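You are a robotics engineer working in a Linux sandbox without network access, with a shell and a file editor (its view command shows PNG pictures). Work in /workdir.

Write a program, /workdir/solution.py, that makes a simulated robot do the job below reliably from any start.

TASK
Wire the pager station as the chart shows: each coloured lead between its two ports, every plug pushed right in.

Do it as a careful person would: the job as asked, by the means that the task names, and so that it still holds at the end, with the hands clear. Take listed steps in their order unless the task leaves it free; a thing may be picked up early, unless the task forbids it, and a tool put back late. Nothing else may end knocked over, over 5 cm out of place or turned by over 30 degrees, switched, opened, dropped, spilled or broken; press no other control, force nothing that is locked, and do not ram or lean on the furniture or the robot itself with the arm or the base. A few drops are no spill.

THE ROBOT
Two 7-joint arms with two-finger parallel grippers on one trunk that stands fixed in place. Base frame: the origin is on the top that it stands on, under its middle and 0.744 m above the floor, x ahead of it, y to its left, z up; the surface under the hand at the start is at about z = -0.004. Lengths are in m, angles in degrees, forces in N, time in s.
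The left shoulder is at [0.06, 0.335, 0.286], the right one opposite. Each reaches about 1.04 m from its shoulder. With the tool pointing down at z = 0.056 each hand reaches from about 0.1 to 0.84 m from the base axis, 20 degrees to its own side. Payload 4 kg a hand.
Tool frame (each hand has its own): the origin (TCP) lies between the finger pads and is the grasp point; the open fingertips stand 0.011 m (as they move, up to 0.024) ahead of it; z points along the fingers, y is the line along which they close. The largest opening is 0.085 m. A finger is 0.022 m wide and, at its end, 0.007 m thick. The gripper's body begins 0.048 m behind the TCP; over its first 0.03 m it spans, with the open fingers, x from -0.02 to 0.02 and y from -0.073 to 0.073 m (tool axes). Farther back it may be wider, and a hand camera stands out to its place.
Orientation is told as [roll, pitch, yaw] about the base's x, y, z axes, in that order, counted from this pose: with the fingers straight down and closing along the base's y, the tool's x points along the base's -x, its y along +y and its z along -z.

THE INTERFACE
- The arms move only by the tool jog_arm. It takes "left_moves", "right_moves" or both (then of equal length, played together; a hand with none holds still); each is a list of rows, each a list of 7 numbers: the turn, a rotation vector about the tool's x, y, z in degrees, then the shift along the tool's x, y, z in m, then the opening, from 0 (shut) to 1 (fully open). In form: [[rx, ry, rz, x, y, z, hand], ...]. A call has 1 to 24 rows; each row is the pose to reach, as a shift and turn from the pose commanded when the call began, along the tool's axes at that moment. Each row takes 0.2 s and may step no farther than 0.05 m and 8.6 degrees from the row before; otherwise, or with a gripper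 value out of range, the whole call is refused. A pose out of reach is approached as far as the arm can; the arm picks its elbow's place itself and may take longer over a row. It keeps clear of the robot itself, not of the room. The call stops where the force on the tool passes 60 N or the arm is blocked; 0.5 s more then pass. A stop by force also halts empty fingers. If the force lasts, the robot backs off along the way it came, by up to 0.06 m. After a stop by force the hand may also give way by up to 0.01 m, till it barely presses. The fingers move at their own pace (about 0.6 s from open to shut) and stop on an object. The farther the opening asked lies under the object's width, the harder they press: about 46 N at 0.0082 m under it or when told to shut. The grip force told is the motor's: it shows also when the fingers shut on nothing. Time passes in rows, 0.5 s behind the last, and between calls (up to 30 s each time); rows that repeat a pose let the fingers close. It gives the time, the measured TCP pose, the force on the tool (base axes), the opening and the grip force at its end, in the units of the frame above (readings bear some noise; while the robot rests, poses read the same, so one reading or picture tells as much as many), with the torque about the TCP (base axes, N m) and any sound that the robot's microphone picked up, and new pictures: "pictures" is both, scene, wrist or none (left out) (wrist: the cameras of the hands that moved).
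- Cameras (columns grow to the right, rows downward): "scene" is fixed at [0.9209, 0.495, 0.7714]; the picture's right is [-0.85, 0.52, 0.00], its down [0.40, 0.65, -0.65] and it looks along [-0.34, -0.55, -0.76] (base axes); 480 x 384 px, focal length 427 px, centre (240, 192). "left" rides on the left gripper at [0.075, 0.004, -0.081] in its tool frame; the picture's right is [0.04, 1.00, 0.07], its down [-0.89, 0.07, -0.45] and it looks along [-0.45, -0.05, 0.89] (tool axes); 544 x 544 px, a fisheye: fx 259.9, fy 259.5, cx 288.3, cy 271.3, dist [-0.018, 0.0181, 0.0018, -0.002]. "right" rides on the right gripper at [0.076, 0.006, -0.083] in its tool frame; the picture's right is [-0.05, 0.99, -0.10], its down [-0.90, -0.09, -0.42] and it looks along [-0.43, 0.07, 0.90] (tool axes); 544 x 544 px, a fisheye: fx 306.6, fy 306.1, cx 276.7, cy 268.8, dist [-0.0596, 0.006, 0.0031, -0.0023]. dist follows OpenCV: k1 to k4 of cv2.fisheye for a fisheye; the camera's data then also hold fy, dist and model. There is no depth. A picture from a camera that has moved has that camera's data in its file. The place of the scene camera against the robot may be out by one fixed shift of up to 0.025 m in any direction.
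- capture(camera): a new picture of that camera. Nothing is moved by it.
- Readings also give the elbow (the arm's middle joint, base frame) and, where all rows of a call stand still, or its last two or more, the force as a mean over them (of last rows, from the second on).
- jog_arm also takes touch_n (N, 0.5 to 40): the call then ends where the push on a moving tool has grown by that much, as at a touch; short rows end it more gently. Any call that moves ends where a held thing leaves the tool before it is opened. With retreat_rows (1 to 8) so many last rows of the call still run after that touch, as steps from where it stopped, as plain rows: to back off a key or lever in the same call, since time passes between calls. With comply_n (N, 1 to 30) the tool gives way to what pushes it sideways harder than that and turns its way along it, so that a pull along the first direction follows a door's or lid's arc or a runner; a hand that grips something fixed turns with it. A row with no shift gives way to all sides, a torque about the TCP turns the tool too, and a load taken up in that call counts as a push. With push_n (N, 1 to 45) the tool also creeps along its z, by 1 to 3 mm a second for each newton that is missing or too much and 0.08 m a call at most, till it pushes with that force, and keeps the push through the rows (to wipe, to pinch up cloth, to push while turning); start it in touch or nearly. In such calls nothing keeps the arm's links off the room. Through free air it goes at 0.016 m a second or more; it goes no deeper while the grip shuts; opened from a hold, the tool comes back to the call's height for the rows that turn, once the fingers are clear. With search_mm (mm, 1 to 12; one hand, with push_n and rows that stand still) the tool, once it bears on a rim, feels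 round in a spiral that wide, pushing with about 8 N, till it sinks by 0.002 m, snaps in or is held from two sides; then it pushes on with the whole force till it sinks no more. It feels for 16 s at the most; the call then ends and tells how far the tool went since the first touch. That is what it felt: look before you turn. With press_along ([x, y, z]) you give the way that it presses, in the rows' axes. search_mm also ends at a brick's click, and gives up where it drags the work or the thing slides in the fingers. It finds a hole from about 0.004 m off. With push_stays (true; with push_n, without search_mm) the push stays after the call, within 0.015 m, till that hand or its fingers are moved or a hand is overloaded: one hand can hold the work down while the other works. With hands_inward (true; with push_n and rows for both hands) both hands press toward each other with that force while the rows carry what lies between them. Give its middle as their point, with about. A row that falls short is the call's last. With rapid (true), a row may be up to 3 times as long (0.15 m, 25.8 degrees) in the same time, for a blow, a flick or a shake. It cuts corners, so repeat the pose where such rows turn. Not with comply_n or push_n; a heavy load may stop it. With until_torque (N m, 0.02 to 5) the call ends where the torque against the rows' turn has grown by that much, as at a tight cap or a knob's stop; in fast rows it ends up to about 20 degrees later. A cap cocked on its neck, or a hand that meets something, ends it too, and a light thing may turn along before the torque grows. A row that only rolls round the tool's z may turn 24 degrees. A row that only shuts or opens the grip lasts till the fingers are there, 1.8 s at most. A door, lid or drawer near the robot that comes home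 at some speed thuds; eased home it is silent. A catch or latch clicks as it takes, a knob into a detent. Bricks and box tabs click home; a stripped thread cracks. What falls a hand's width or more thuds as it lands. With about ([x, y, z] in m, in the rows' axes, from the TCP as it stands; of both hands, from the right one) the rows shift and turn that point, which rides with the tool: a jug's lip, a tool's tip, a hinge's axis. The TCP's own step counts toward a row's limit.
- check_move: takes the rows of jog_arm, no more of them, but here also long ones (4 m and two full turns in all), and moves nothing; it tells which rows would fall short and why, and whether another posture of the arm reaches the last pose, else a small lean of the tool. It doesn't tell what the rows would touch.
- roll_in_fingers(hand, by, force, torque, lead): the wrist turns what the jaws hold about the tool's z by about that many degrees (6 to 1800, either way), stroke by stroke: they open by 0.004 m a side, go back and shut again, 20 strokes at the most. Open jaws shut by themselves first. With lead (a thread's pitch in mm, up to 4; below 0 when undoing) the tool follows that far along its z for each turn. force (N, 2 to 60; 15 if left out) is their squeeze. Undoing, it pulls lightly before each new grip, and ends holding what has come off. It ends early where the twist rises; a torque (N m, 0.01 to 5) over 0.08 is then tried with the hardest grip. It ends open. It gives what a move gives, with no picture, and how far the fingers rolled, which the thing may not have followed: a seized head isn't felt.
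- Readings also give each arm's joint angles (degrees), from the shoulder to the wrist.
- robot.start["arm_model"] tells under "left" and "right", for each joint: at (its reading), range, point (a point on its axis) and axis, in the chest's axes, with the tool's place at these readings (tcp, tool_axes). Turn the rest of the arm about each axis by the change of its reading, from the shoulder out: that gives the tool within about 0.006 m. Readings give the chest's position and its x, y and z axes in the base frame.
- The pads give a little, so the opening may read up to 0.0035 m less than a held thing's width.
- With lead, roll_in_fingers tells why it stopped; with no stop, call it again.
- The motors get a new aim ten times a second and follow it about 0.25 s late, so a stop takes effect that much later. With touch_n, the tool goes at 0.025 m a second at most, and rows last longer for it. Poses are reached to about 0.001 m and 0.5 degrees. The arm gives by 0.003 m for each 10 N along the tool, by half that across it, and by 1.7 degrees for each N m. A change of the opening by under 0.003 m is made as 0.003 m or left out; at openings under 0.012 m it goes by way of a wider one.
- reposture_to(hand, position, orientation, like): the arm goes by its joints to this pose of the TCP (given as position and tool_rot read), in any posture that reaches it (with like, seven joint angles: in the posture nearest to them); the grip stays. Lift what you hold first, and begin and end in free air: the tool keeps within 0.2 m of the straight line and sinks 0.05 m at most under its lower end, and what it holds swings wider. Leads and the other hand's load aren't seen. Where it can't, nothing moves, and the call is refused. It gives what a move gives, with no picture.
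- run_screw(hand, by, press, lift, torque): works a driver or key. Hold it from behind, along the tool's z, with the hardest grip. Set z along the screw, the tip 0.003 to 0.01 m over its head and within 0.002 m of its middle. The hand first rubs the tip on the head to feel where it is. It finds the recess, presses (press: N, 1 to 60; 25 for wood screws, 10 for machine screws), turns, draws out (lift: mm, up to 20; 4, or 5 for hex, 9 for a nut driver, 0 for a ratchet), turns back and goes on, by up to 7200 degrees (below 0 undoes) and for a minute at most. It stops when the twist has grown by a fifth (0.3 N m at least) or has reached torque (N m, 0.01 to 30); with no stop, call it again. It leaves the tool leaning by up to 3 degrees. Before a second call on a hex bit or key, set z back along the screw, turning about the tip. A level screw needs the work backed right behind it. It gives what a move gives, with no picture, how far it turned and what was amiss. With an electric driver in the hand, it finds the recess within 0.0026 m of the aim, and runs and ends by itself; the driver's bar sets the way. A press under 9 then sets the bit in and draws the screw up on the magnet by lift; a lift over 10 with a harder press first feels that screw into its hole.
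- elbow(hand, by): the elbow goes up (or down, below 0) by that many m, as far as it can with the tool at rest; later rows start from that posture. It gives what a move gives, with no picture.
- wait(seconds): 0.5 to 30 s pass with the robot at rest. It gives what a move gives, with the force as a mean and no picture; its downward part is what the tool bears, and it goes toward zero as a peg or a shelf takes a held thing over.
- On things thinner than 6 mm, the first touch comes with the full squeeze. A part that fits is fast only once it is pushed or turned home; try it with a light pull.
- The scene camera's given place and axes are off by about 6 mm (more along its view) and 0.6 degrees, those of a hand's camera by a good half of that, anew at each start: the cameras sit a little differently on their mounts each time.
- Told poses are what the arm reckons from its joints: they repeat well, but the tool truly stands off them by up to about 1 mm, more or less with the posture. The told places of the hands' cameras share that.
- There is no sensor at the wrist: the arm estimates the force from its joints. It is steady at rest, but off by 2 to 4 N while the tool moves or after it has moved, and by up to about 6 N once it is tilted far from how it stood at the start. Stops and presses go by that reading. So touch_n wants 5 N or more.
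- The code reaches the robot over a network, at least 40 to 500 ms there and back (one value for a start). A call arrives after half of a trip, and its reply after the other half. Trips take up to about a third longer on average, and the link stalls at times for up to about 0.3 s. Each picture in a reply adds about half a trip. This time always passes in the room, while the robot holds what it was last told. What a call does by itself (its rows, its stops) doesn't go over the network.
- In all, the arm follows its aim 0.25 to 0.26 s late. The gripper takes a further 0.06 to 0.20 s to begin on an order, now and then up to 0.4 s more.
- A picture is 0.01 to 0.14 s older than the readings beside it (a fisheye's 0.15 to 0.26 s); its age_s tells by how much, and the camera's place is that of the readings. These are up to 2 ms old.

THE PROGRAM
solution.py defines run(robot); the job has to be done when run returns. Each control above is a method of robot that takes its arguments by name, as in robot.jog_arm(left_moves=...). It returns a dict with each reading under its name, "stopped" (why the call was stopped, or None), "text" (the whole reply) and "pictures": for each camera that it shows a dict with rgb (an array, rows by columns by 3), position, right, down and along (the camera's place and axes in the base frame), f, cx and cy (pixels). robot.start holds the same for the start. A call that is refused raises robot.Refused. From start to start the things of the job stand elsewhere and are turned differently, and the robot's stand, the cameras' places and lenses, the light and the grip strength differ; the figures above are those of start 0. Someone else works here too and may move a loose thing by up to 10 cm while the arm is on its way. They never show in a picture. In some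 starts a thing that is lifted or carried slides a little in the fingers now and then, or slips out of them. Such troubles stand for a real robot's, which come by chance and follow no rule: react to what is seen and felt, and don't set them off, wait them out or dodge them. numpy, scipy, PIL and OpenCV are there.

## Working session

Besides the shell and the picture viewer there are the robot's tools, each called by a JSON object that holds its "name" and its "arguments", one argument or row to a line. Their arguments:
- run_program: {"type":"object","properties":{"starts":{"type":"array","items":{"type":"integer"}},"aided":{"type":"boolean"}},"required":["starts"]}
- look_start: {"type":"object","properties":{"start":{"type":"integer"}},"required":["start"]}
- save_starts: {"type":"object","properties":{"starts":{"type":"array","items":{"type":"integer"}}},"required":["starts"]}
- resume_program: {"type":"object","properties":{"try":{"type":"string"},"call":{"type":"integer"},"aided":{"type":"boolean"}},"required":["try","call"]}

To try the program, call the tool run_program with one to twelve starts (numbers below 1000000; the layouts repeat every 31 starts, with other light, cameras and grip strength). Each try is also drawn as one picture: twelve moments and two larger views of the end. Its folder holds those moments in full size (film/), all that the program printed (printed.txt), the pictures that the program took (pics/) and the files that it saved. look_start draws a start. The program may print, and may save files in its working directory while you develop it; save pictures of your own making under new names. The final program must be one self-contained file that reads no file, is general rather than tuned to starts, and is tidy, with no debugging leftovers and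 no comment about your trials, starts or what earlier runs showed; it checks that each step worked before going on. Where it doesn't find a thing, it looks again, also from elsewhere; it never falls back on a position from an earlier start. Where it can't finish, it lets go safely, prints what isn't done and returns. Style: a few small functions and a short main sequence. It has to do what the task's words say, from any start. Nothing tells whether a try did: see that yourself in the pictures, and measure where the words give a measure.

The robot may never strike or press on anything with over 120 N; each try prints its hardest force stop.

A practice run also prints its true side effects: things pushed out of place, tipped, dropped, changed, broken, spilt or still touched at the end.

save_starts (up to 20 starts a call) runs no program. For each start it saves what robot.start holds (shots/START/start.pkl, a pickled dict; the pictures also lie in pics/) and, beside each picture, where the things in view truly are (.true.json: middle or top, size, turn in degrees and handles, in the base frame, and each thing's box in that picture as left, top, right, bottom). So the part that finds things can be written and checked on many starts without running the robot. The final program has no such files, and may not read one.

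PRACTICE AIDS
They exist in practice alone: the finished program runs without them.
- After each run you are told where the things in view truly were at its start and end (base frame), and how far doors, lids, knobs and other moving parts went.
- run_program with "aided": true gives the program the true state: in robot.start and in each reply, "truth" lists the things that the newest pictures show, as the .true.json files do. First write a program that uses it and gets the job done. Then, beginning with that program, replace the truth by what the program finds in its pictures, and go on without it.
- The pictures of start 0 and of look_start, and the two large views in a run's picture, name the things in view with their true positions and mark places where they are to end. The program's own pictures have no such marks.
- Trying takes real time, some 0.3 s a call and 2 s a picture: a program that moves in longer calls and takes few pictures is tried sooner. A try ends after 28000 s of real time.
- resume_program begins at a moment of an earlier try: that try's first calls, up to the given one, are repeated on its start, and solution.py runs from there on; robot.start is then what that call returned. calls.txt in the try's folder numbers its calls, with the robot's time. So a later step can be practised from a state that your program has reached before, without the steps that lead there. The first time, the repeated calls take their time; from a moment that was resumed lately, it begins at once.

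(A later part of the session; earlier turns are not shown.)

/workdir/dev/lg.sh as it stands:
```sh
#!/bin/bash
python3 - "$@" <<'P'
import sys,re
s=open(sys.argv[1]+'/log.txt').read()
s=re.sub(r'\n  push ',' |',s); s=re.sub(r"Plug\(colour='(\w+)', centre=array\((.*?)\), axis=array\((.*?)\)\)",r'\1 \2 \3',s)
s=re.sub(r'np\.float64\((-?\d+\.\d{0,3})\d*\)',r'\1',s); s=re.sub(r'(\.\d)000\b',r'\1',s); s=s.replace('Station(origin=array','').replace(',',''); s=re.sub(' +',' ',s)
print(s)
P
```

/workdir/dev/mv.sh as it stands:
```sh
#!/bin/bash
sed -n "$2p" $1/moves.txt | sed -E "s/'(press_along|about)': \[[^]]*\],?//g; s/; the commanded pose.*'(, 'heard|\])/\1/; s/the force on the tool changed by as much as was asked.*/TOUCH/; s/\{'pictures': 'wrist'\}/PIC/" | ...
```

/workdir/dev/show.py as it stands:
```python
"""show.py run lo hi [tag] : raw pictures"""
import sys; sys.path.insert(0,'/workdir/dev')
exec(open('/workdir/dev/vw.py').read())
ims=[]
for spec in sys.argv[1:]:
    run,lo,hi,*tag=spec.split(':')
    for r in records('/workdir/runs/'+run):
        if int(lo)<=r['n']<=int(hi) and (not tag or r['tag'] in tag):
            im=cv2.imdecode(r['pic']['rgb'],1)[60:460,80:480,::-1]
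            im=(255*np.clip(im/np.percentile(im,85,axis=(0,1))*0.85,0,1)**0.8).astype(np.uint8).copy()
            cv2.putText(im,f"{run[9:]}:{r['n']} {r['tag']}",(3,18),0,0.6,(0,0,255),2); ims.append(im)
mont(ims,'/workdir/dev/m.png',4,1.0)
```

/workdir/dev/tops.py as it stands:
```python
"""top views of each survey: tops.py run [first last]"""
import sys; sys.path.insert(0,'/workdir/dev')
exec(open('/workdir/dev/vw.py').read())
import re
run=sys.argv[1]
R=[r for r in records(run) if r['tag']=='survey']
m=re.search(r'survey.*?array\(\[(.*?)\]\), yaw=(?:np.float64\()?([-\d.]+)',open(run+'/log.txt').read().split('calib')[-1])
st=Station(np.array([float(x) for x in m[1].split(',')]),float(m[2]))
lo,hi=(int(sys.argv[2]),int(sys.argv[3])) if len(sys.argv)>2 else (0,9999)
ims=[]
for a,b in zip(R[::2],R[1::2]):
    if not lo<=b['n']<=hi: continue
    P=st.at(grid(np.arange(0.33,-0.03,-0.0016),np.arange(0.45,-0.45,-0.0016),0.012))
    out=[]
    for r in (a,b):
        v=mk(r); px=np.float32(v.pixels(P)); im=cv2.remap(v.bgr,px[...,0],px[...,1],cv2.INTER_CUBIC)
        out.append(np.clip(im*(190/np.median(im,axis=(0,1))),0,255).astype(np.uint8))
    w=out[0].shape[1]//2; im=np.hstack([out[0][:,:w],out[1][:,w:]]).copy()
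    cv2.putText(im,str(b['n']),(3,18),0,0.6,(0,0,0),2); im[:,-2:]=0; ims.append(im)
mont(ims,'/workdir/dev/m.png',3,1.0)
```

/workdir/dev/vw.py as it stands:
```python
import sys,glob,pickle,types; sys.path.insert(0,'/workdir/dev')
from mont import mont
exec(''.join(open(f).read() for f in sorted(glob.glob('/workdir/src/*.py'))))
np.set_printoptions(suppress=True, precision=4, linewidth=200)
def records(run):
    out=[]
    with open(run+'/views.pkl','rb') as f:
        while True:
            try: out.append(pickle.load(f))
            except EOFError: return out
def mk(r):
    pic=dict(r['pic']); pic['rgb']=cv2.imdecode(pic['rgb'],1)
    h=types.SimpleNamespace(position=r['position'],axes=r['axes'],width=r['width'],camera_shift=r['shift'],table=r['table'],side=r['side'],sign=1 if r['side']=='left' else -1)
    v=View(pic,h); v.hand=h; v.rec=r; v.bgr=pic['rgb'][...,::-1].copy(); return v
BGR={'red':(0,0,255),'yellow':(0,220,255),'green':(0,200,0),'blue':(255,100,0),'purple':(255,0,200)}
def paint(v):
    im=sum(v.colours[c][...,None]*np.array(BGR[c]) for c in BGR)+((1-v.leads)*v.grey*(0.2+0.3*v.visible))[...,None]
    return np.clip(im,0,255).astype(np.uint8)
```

View /workdir/dev/m.png

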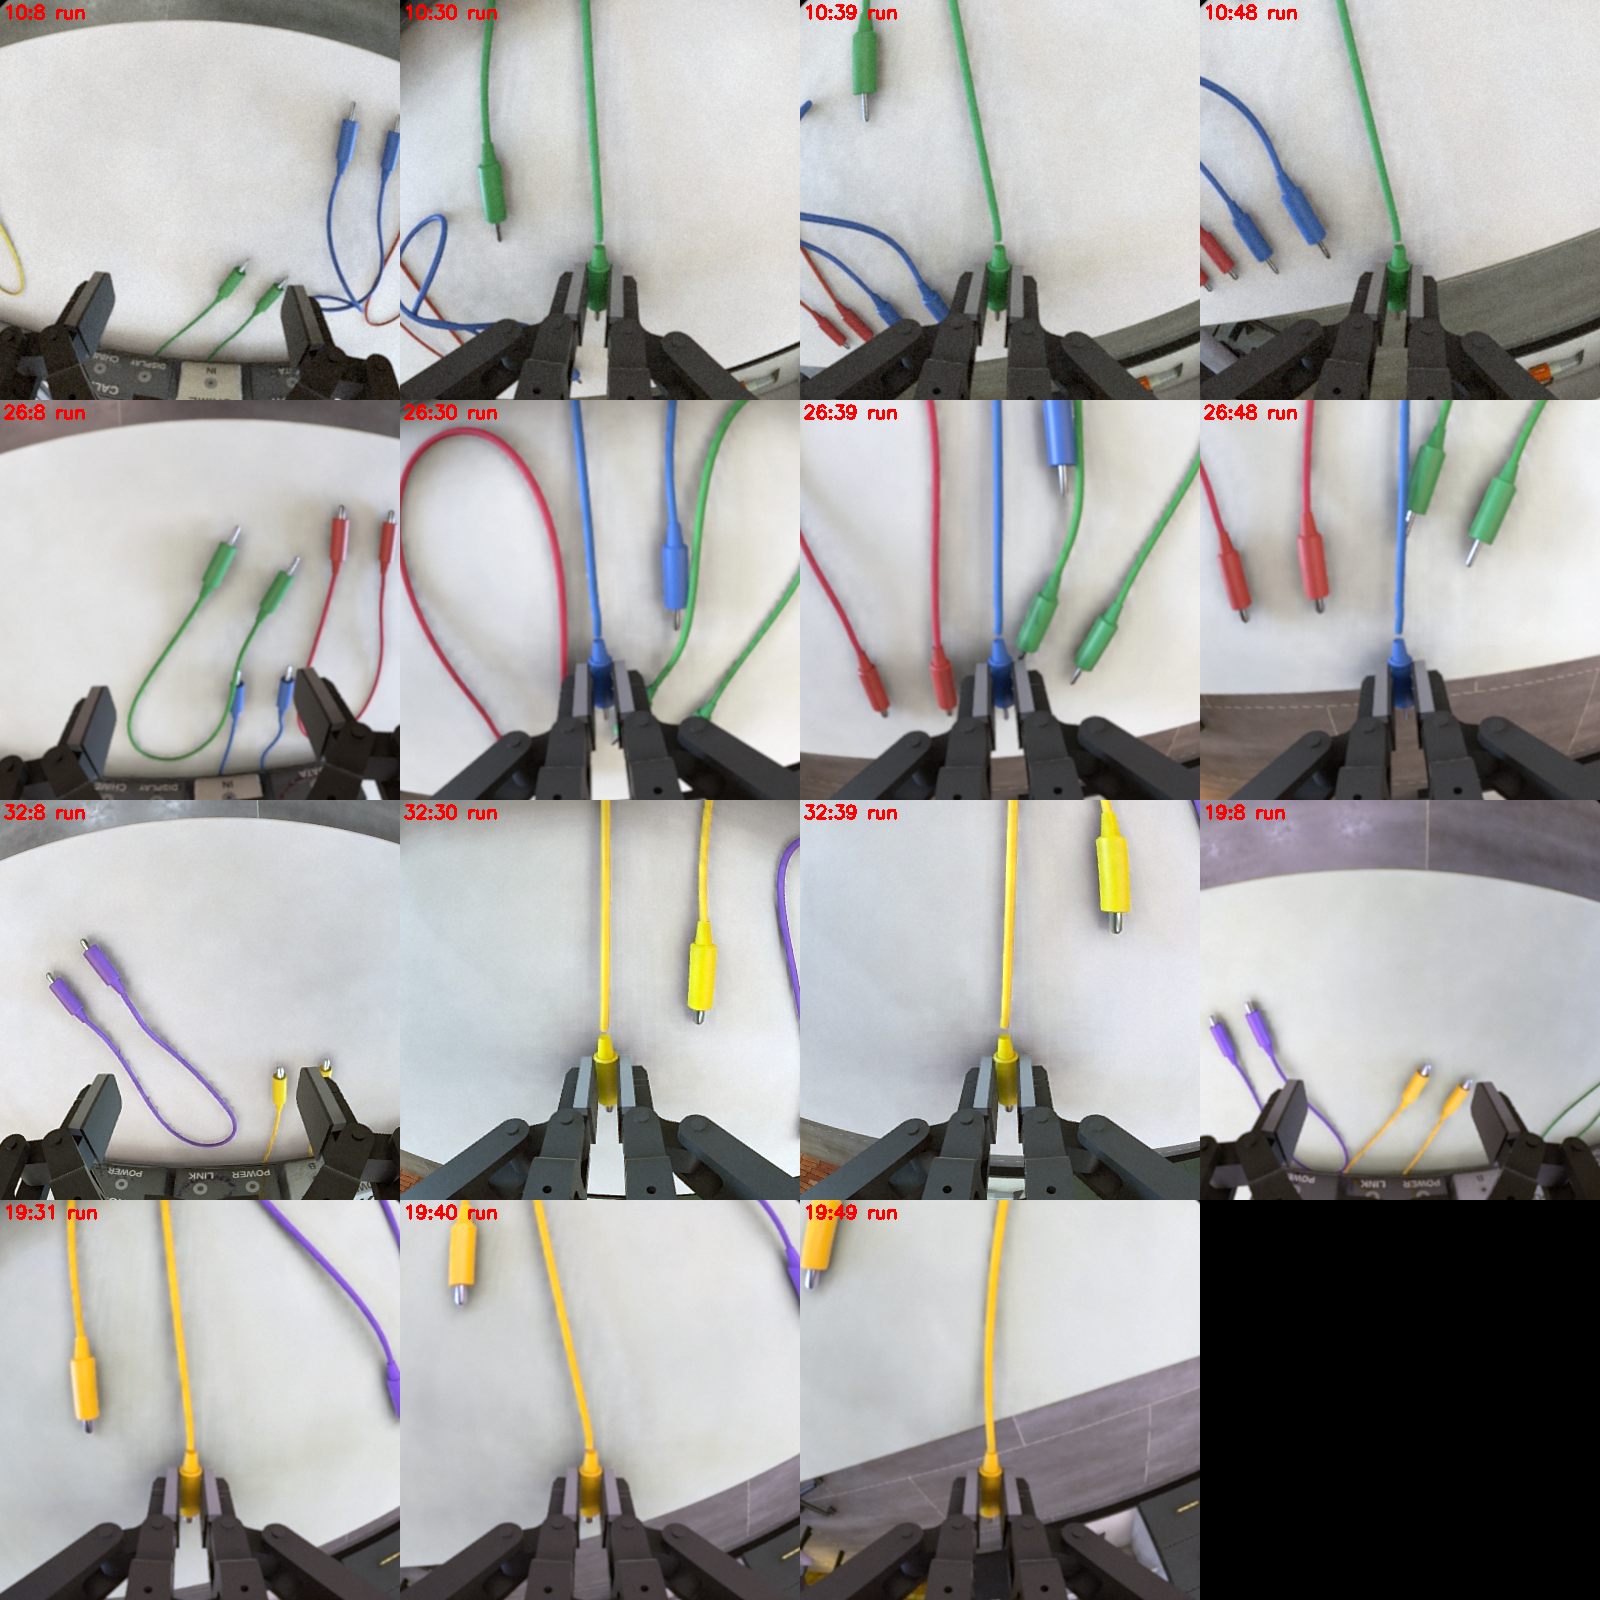

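```bash
cd /workdir && python3 dev/tops.py runs/011_start3 215 345; cp dev/m.png dev/m2.png; dev/lg.sh runs/011_start3 | grep -vE '^(port|top|snap|survey)' | sed -E 's/([0-9]\.[0-9]{3})[0-9]+/\1/g' | tail -36 | head -22; dev/mv.sh runs/011_start3 292,306 300;  python3 dev/show.py 011_start3:287:345:examine
```

```text
fit blue [ 0.744 -0.218 0.000] [ 0.852 -0.522 -0.000] 0.806
grasp -0.003 [0.0 0.0] blue [-0.003 -0. 0.020] [-0.999 -0. 0.036] 0.011
==== choose (red [ 0.727 -0.299 0.001] [1. 0. 0.] 4) cpu 0.3
fit red [ 0.729 -0.301 0.000] [ 0.999 0.024 -0.006] 0.788
grasp 0.001 [0.005 0.031] red [0.000 0. 0.019] [-1. -0. -0.001] 0.011
PRINT 286 644.2 Looking again: no plug for the open ports is to be seen.
==== choose (red [ 0.585 -0.148 0.001] [-0.642 -0.766 0. ] 5) cpu 0.5
fit red [ 0.583 -0.148 0.000] [-0.643 -0.765 0.024] 0.397
grasp 0.009 [0.026 0.187] red [0.007 0. 0.021 ] [-1. -0. -0.001] 0.010
PRINT 305 679.7 Looking again: the right hand did not get to its place.
==== choose (red [ 0.594 -0.126 0.001] [0.5 0.866 0. ] 5) cpu 0.5
fit red [ 0.585 -0.138 -0.000] [-0.571 -0.820 -0.021 ] 0.447
PRINT 319 714.0 Looking again: the right hand did not get to its place.
==== choose (red [ 0.590 -0.127 0.001] [0.5 0.866 0. ] 5) cpu 0.4
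fit red [ 0.590 -0.127 0.001] [0.5 0.866 0. ] 0
PRINT 328 730.9 Looking again: the red plug is not where it was.
==== choose (red [ 0.590 -0.128 0.001] [0.342 0.939 0. ] 5) cpu 0.3
fit red [ 0.587 -0.133 -0.000] [0.506 0.799 0.323] 0.318
PRINT 340 755.9 Looking again: the right hand did not get to its place.
==== choose (red [ 0.59 -0.123 0.001] [0.342 0.939 0. ] 5) cpu 0.5
fit red [ 0.612 -0.105 0.000] [ 0.853 -0.520 0.039] 0.163
PRINT 349 774.9 Looking again: the red plug is not where it was.
292 t=655.1 r n=1 [ 0.6383 -0.186 0.0899] err=[-0.3 0.1 0.4] [-0.4, 0.0, -129.7] F=[ 0.2 -0.8 -0.5] w=0.0849 J=[13 50 -1 69 0 61 36] PIC 
293 t=656.7 r n=4 [ 0.5393 -0.1036 0.0901] err=[ 0.4 -0.7 0.1] [0.3, 0.0, -130.2] F=[ 1.2 0.9 -1.5] w=0.0849 J=[25 42 0 86 1 51 24] 
294 t=657.5 r n=1 [ 0.5394 -0.1036 0.0898] err=[ 0.1 0. -0.3] [0.2, 0.0, -130.3] F=[ 1.6 0.9 -1.9] w=0.0849 J=[25 43 0 86 0 51 24] PIC 
295 t=659.6 r n=2 [ 0.5772 -0.1552 0.0944] err=[-0.1 0.6 -0.6] [0.0, -0.1, -130.0] F=[ 0.1 -1.4 -1. ] w=0.0211 J=[18 44 -1 82 1 54 31] 
296 t=662.4 r n=2 [ 0.5776 -0.1557 0.0404] err=[0.3 0.1 0.2] [0.0, -0.1, -130.0] F=[ 0.7 -0.5 -0.1] w=0.0211 J=[18 49 -1 84 1 47 31] {'touch_n': 10} 
297 t=664.2 r n=6 [ 0.5779 -0.1561 0.0224] err=[ 0.6 -0.3 2.2] [0.1, -0.1, -130.1] F=[-1.3 -0.1 5.3] w=0.0211 J=[18 50 -1 85 1 45 30] {'touch_n': 8} 
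298 t=665.1 r n=1 [ 0.5778 -0.1562 0.0221] err=[ 0.5 -0.4 1.9] [0.3, 0.3, -130.2] F=[-1.4 -1.3 7.1] w=0.0211 J=[18 50 -1 85 1 44 30] {'touch_n': 8} 
299 t=665.9 r n=1 [ 0.5783 -0.1567 0.0218] err=[ 1. -0.9 1.6] [0.1, 0.0, -130.0] F=[-0.4 -1.3 9.6] w=0.0217 J=[18 50 -1 85 1 45 31] {'touch_n': 8} 
300 t=666.7 r n=1 [ 0.5781 -0.1565 0.0216] err=[ 0.8 -0.7 1.4] [0.3, -0.1, -130.1] F=[-1.6 -4.2 12.2] w=0.0217 J=[18 50 -1 85 1 45 30] {'touch_n': 8} 
301 t=667.5 r n=1 [ 0.5776 -0.1561 0.0216] err=[ 0.3 -0.3 1.4] [0.0, 0.1, -129.9] F=[-1.9 -4.2 14.3] w=0.0217 J=[18 50 -1 85 1 45 31] {'touch_n': 8} 
302 t=673.2 r n=1 [ 0.578 -0.1544 0.0217] err=[0.4 1.7 0.1] [0.1, 0.1, -130.0] F=[-1. -3.3 13.5] w=0.0109 J=[18 50 -1 85 1 45 30] 
303 t=676.8 r n=2 [ 0.5759 -0.1542 0.0858] err=[-2.1 0.2 -9.2] [-0.5, -0.1, -129.9] F=[ 0.9 0. -3.4] w=0.0105 J=[18 45 -2 82 1 53 31] {'touch_n': 14} 
304 t=677.8 r n=1 [ 0.5779 -0.1543 0.0949] err=[-0.1 0.1 -0.1] [0.0, 0.0, -129.9] F=[ 0.4 -1.8 -2.6] w=0.0105 J=[18 44 -2 82 1 54 30] {'touch_n': 14} 
305 t=679.7 r n=4 [ 0.5818 -0.1479 0.0899] err=[ -25.9 -113.3 -5.1] [0.2, -1.3, -130.8] F=[-1.2 -3.9 -2. ] w=0.0105 J=[19 46 -1 79 2 56 28] {'touch_n': 14} ["stopped in row 1 (right hand): TOUCH
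306 t=683.0 r n=8 [ 0.582 -0.1472 0.0241] err=[0.2 0.7 1.9] [0.4, -1.3, -130.8] F=[-1.3 -5.9 2.1] w=0.0105 J=[19 51 -1 82 2 48 28] {'touch_n': 8} 
```

View /workdir/dev/m2.png

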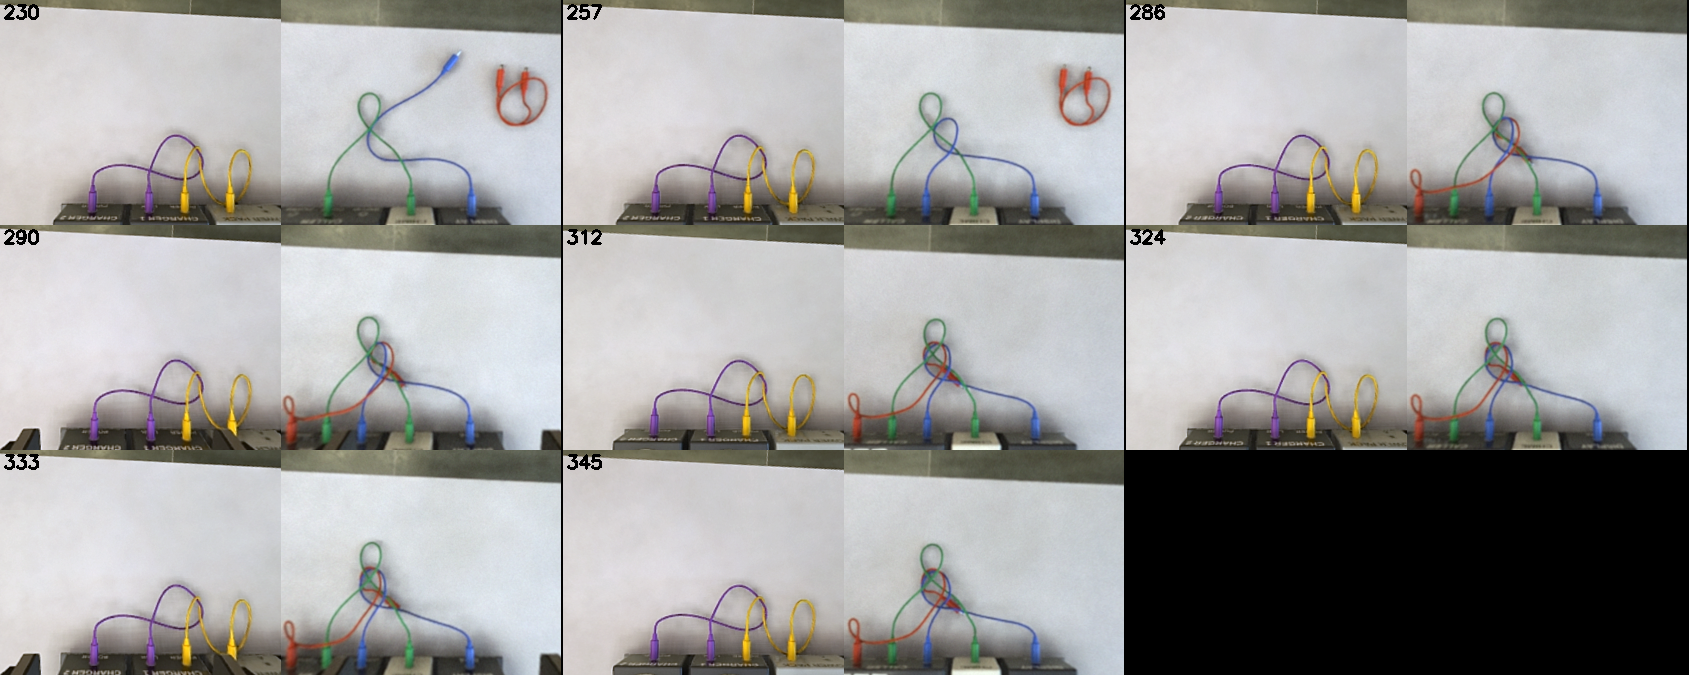

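View /workdir/dev/m.png

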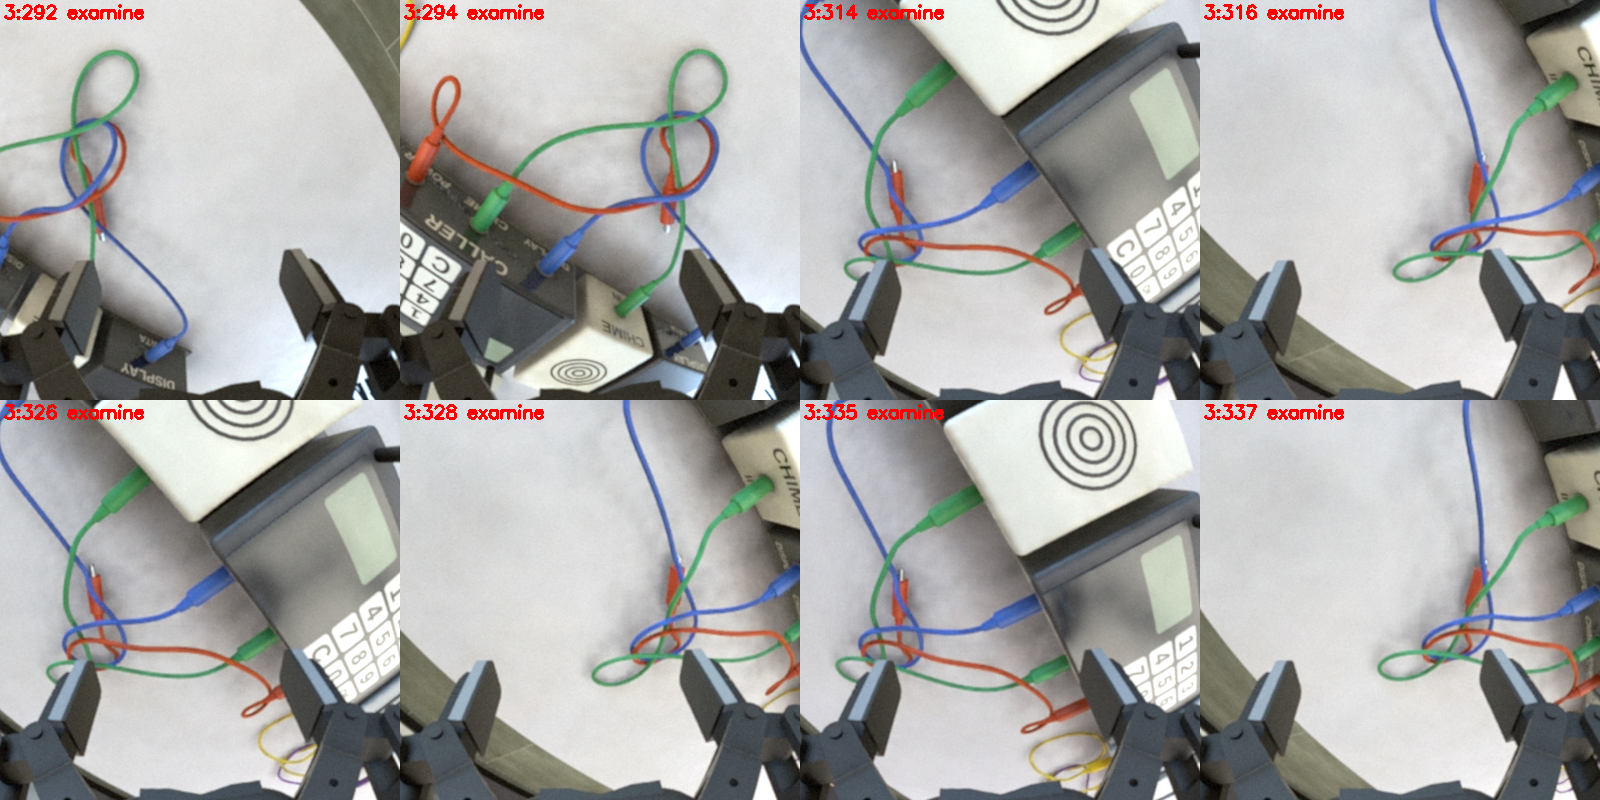

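```bash
cd /workdir && python3 dev/tops.py runs/011_start6 20 470; cp dev/m.png dev/m2.png; dev/lg.sh runs/011_start6 | grep -vE '^(port|top|snap)' | sed -E 's/([0-9]\.[0-9]{3})[0-9]+/\1/g' | sed -n '20,34p';  dev/lg.sh runs/011_start6 | grep '^survey' | cut -c1-60; dev/mv.sh runs/011_start6 189,200 200;dev/mv.sh runs/011_start6 213,222 200;  dev/mv.sh runs/011_start6 252,256 300; dev/mv.sh runs/011_start6 428,430 300;  python3 dev/show.py 011_start6:170:200:examine:sight_port 011_start6:240:260:examine
```

```text
survey n 144 t 300.1 ([ 0.442 0.121 -0.000]) yaw=16.762 scale=0.972) [1 3 6 7]
==== choose (blue [ 0.761 -0.093 0.004] [1. 0. 0.] 0) cpu 1.5
fit blue [ 0.760 -0.095 0.004] [ 0.999 -0.036 -0.010] 0.859
grasp -0.003 [0.0 0.0] blue [-0.001 0. 0.021] [-0.977 -0. 0.213] 0.010
survey n 171 t 360.3 ([ 0.442 0.121 -0.000]) yaw=16.703 scale=0.972) [0 1 3 6 7]
==== choose (blue [ 0.753 -0.035 0.004] [ 0.984 -0.173 0. ] 2) cpu 1.3
fit blue [ 0.750 -0.037 0.004] [ 0.977 -0.212 -0.009] 0.884
grasp -0.003 [0.0 0.0] blue [-0.001 0. 0.022] [-0.960 -0. 0.279 ] 0.010
PRINT 238 453.4 Looking again: the blue plug did not snap into port 3.
survey n 247 t 466.1 ([ 0.442 0.121 -0.000]) yaw=16.776 scale=0.973) [0 1 3 6 7]
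==== choose (blue [ 0.494 -0.001 0.033] [-0.957 -0.288 -0. ] 2) cpu 0.0
fit blue [ 0.498 -0.002 0.032] [-0.958 -0.281 0.040] 0.834
grasp -0.003 [0.0 0.0] blue [-0.003 0. 0.017] [-0.999 0. -0.042] 0.010
PRINT 256 479.4 Looking again: the right hand did not get to its place.
survey n 264 t 491.6 ([ 0.457 0.129 -0.000]) yaw=20.681 scale=0.972) [0 1 6 7]
survey n 6 t 14.3 ([0.442 0.1231 0. ]) yaw=17.348 scale=0.97
survey n 27 t 59.7 ([ 0.4427 0.1217 -0.0008]) yaw=16.756 sca
survey n 54 t 118.7 ([ 0.4427 0.1217 -0.0008]) yaw=16.692 sc
survey n 83 t 178.6 ([ 0.4425 0.1214 -0.0008]) yaw=16.682 sc
survey n 117 t 242.2 ([ 0.4427 0.1213 -0.0008]) yaw=16.672 s
survey n 144 t 300.1 ([ 0.4428 0.1215 -0.0008]) yaw=16.762 s
survey n 171 t 360.3 ([ 0.4424 0.1217 -0.0008]) yaw=16.703 s
survey n 247 t 466.1 ([ 0.4422 0.121 -0.0008]) yaw=16.776 sc
survey n 264 t 491.6 ([ 0.4578 0.129 -0.0008]) yaw=20.681 sc
survey n 281 t 515.1 ([ 0.465 0.1324 -0.0008]) yaw=22.934 sc
survey n 298 t 538.9 ([ 0.4722 0.1367 -0.0008]) yaw=25.462 s
survey n 315 t 564.9 ([ 0.4739 0.1382 -0.0008]) yaw=25.573 s
survey n 333 t 592.1 ([ 0.4741 0.1387 -0.0008]) yaw=25.699 s
survey n 365 t 659.0 ([ 0.474 0.1384 -0.0008]) yaw=25.624 sc
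survey n 394 t 717.7 ([ 0.4737 0.1383 -0.0008]) yaw=25.586 s
survey n 430 t 789.1 ([ 0.4737 0.1383 -0.0008]) yaw=25.586 s
survey n 435 t 794.6 ([ 0.4737 0.1382 -0.0008]) yaw=25.553 s
survey n 465 t 864.4 ([ 0.4738 0.1387 -0.0008]) yaw=25.688 s
survey n 493 t 929.2 ([ 0.474 0.1384 -0.0008]) yaw=25.623 sc
survey n 532 t 989.4 ([ 0.4736 0.1383 -0.0008]) yaw=25.655 s
189 t=401.9 r n=2 [0.5342 0.0088 0.0925] err=[ 0.2 -0.2 -0. ] [-0.1, -19.0, -163.4] F=[1.1 0.5 1. ] w=0.0108 J=[ 31 64 -5 42 -2 92 -17] 
190 t=403.0 r n=3 [0.529 0.0074 0.0532] err=[-0.3 -0.1 0.7] [-0.1, -18.7, -163.3] F=[0.1 0.1 0.4] w=0.0108 J=[ 31 65 -5 47 -1 86 -17] 
191 t=416.9 r n=3 [0.5071 0.0009 0.0542] err=[-21.9 -6.5 1. ] [-0.5, -16.5, -163.1] F=[ 0.6 1.2 -0.8] w=0.0103 J=[ 32 60 -5 59 -1 77 -17] {'push_n': 23, 'search_mm': 7, } ['the right tool went since t
192 t=417.7 r n=1 [0.5069 0.0007 0.0546] err=[3.2 0.8 0.4] [-0.5, -15.9, -163.2] F=[ 6.5 2.6 -2. ] w=0.0103 J=[ 32 59 -5 60 -1 76 -17] 
193 t=418.4 r n=1 [0.5066 0.0009 0.0547] err=[3.1 1.2 0.1] [-0.6, -15.3, -163.3] F=[10.5 4.6 -3.6] w=0.0103 J=[ 32 59 -5 61 -1 75 -18] 
194 t=419.2 r n=1 [0.5064 0.0007 0.055 ] err=[3.2 0.8 0.3] [-0.7, -14.7, -163.4] F=[16.5 8.2 -5.1] w=0.0103 J=[ 32 58 -5 62 -1 74 -18] 
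195 t=419.9 r n=1 [0.5064 0.0004 0.0554] err=[3.4 0.7 0.4] [-0.8, -14.2, -163.5] F=[20.5 11. -6.2] w=0.0103 J=[ 32 58 -5 63 -1 73 -18] 
196 t=420.7 r n=1 [0.5062 0.0003 0.0557] err=[3.2 0.9 0.3] [-0.7, -13.7, -163.6] F=[21. 9.2 -6. ] w=0.0103 J=[ 32 57 -5 64 -1 72 -18] 
197 t=421.4 r n=1 [0.5061 0.0002 0.0558] err=[3.3 0.9 0.1] [-0.8, -13.4, -163.7] F=[22.9 9.3 -5.2] w=0.0103 J=[ 32 57 -5 64 -1 72 -18] 
198 t=422.2 r n=1 [0.5068 0.0001 0.0545] err=[ 0.7 -0.1 -1.3] [-0.9, -15.7, -163.6] F=[23.4 9. -4.3] w=0.0103 J=[ 31 59 -5 60 -2 76 -18] {} 
199 t=423.1 r n=1 [0.5073 0.0008 0.0533] err=[ 0.5 0.7 -1.2] [-0.8, -18.0, -163.3] F=[20.7 7.3 -4.8] w=0.0103 J=[ 31 61 -5 56 -2 80 -17] {} 
200 t=423.9 r n=1 [0.5082 0.0008 0.0525] err=[ 0.9 0. -0.8] [-0.8, -20.8, -163.6] F=[21. 8.2 -3.5] w=0.0103 J=[ 31 64 -5 52 -2 84 -17] {} 
213 t=433.6 r n=1 [ 0.502 -0.0011 0.0567] err=[0.6 0.3 0.2] [-0.7, -13.9, -163.3] F=[20.7 9.6 -7.1] w=0.0103 J=[ 32 57 -5 64 -1 72 -18] {} 
214 t=434.4 r n=1 [ 0.5019 -0.0012 0.0569] err=[3.3 0.9 0.2] [-0.7, -13.5, -163.4] F=[22.3 8.5 -6.8] w=0.0103 J=[ 32 56 -5 65 -1 71 -18] 
215 t=435.2 r n=1 [ 0.5017 -0.0013 0.0571] err=[3.2 0.9 0.2] [-0.9, -13.0, -163.4] F=[22.9 8.1 -4.7] w=0.0103 J=[ 32 56 -5 66 -1 70 -18] 
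216 t=435.9 r n=1 [ 0.5015 -0.0014 0.0572] err=[3.2 0.9 0.1] [-0.9, -12.5, -163.4] F=[24. 7.4 -4.8] w=0.0103 J=[ 32 56 -5 67 -1 70 -18] 
217 t=436.6 r n=1 [ 0.5012 -0.0017 0.0574] err=[3.1 0.7 0.2] [-1.0, -12.0, -163.5] F=[24.5 6.6 -4.3] w=0.0103 J=[ 32 55 -5 67 -1 69 -18] 
218 t=437.4 r n=1 [ 0.5009 -0.0018 0.0574] err=[3.1 0.9 0. ] [-1.1, -11.5, -163.7] F=[25.5 5.1 -5.4] w=0.0103 J=[ 32 55 -5 68 -1 68 -18] 
219 t=438.6 r n=1 [ 0.5007 -0.0019 0.0573] err=[ 3.2 0.9 -0.1] [-1.2, -11.1, -163.7] F=[-1.3 1.3 -2.4] w=0.0103 J=[ 32 54 -5 69 -1 67 -18] ['stops so far: 1', 'stopped in row 1 (right hand): the arm w
220 t=439.4 r n=1 [ 0.5005 -0.0018 0.0574] err=[3.2 1.1 0.1] [-1.3, -10.8, -163.8] F=[ 4.5 3.1 -3.5] w=0.0103 J=[ 32 54 -5 70 -1 66 -18] ['stops so far: 1']
221 t=440.1 r n=1 [ 0.5004 -0.0019 0.0574] err=[3.3 0.9 0. ] [-1.4, -10.4, -163.8] F=[ 9.2 5.6 -6.3] w=0.0103 J=[ 32 54 -5 70 -1 66 -18] ['stops so far: 1']
222 t=440.9 r n=1 [ 0.5012 -0.002 0.0567] err=[ 0.8 -0.1 -0.7] [-1.5, -12.1, -163.7] F=[ 9.9 6.2 -6.5] w=0.0103 J=[ 31 55 -5 68 -1 68 -18] {} ['stops so far: 1']
252 t=474.0 r n=2 [ 0.5007 -0.0015 0.0993] err=[-0.1 -0.3 0.2] [0.1, -0.1, -163.4] F=[-0.4 2.1 1.1] w=0.0209 J=[ 35 44 -3 81 2 55 -22] ['stops so far: 1']
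253 t=475.7 r n=1 [ 0.5011 -0.0009 0.0705] err=[ 0.3 0.3 -0.4] [-0.2, 0.1, -163.8] F=[-1. -0.2 0.1] w=0.0209 J=[ 35 46 -3 82 2 51 -22] {'touch_n': 10} ['stops so far: 1']
254 t=477.2 r n=5 [ 0.501 -0.0009 0.0506] err=[ 0.2 0.3 -0.3] [-0.1, 0.0, -163.7] F=[-1.6 1.6 0.1] w=0.0209 J=[ 35 48 -3 83 2 49 -22] {'touch_n': 8} ['stops so far: 1']
255 t=478.2 r n=1 [ 0.501 -0.0009 0.0507] err=[0. 0. 0.1] [-0.2, 0.1, -163.8] F=[-1.5 1.7 0.4] w=0.0103 J=[ 35 48 -3 83 2 49 -22] ['stops so far: 1']
256 t=479.4 r n=2 [ 0.501 -0.0011 0.0523] err=[ 0. -0.2 -46.8] [-0.1, 0.4, -163.8] F=[-3. 1.3 1. ] w=0.0103 J=[ 35 48 -3 83 3 48 -22] {'touch_n': 14} ['stops so far: 1', "stopped in row 1 (right hand): TOUCH
428 t=786.6 l n=1 [0.4312 0.3231 0.2651] err=[2.2 1.4 3.4] [1.3, 8.1, -153.6] F=[-6.3 41.5 -3. ] w=0.0825 J=[ 28 6 28 110 0 57 -27] ['stops so far: 1']
429 t=787.3 l n=1 [0.4309 0.3228 0.2649] err=[1.9 1.1 3.2] [1.1, 8.1, -153.7] F=[-5.5 41.4 -0.1] w=0.0825 J=[ 28 6 27 110 0 57 -27] ['stops so far: 1']
430 t=789.1 r n=10 [0.3962 0.2657 0.1811] err=[-192.4 277.3 -80.6] [-31.2, 2.7, -160.2] F=[ 0.3 -0.7 0.5] w=0.0847 J=[ 40 47 -18 70 -17 47 -20] ['right hand out of reach, approached as far as the arm can: row 1 (row 1: the arm would meet the other arm; short by 0.037 m and 2.0 degrees)', 'stops so f
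```

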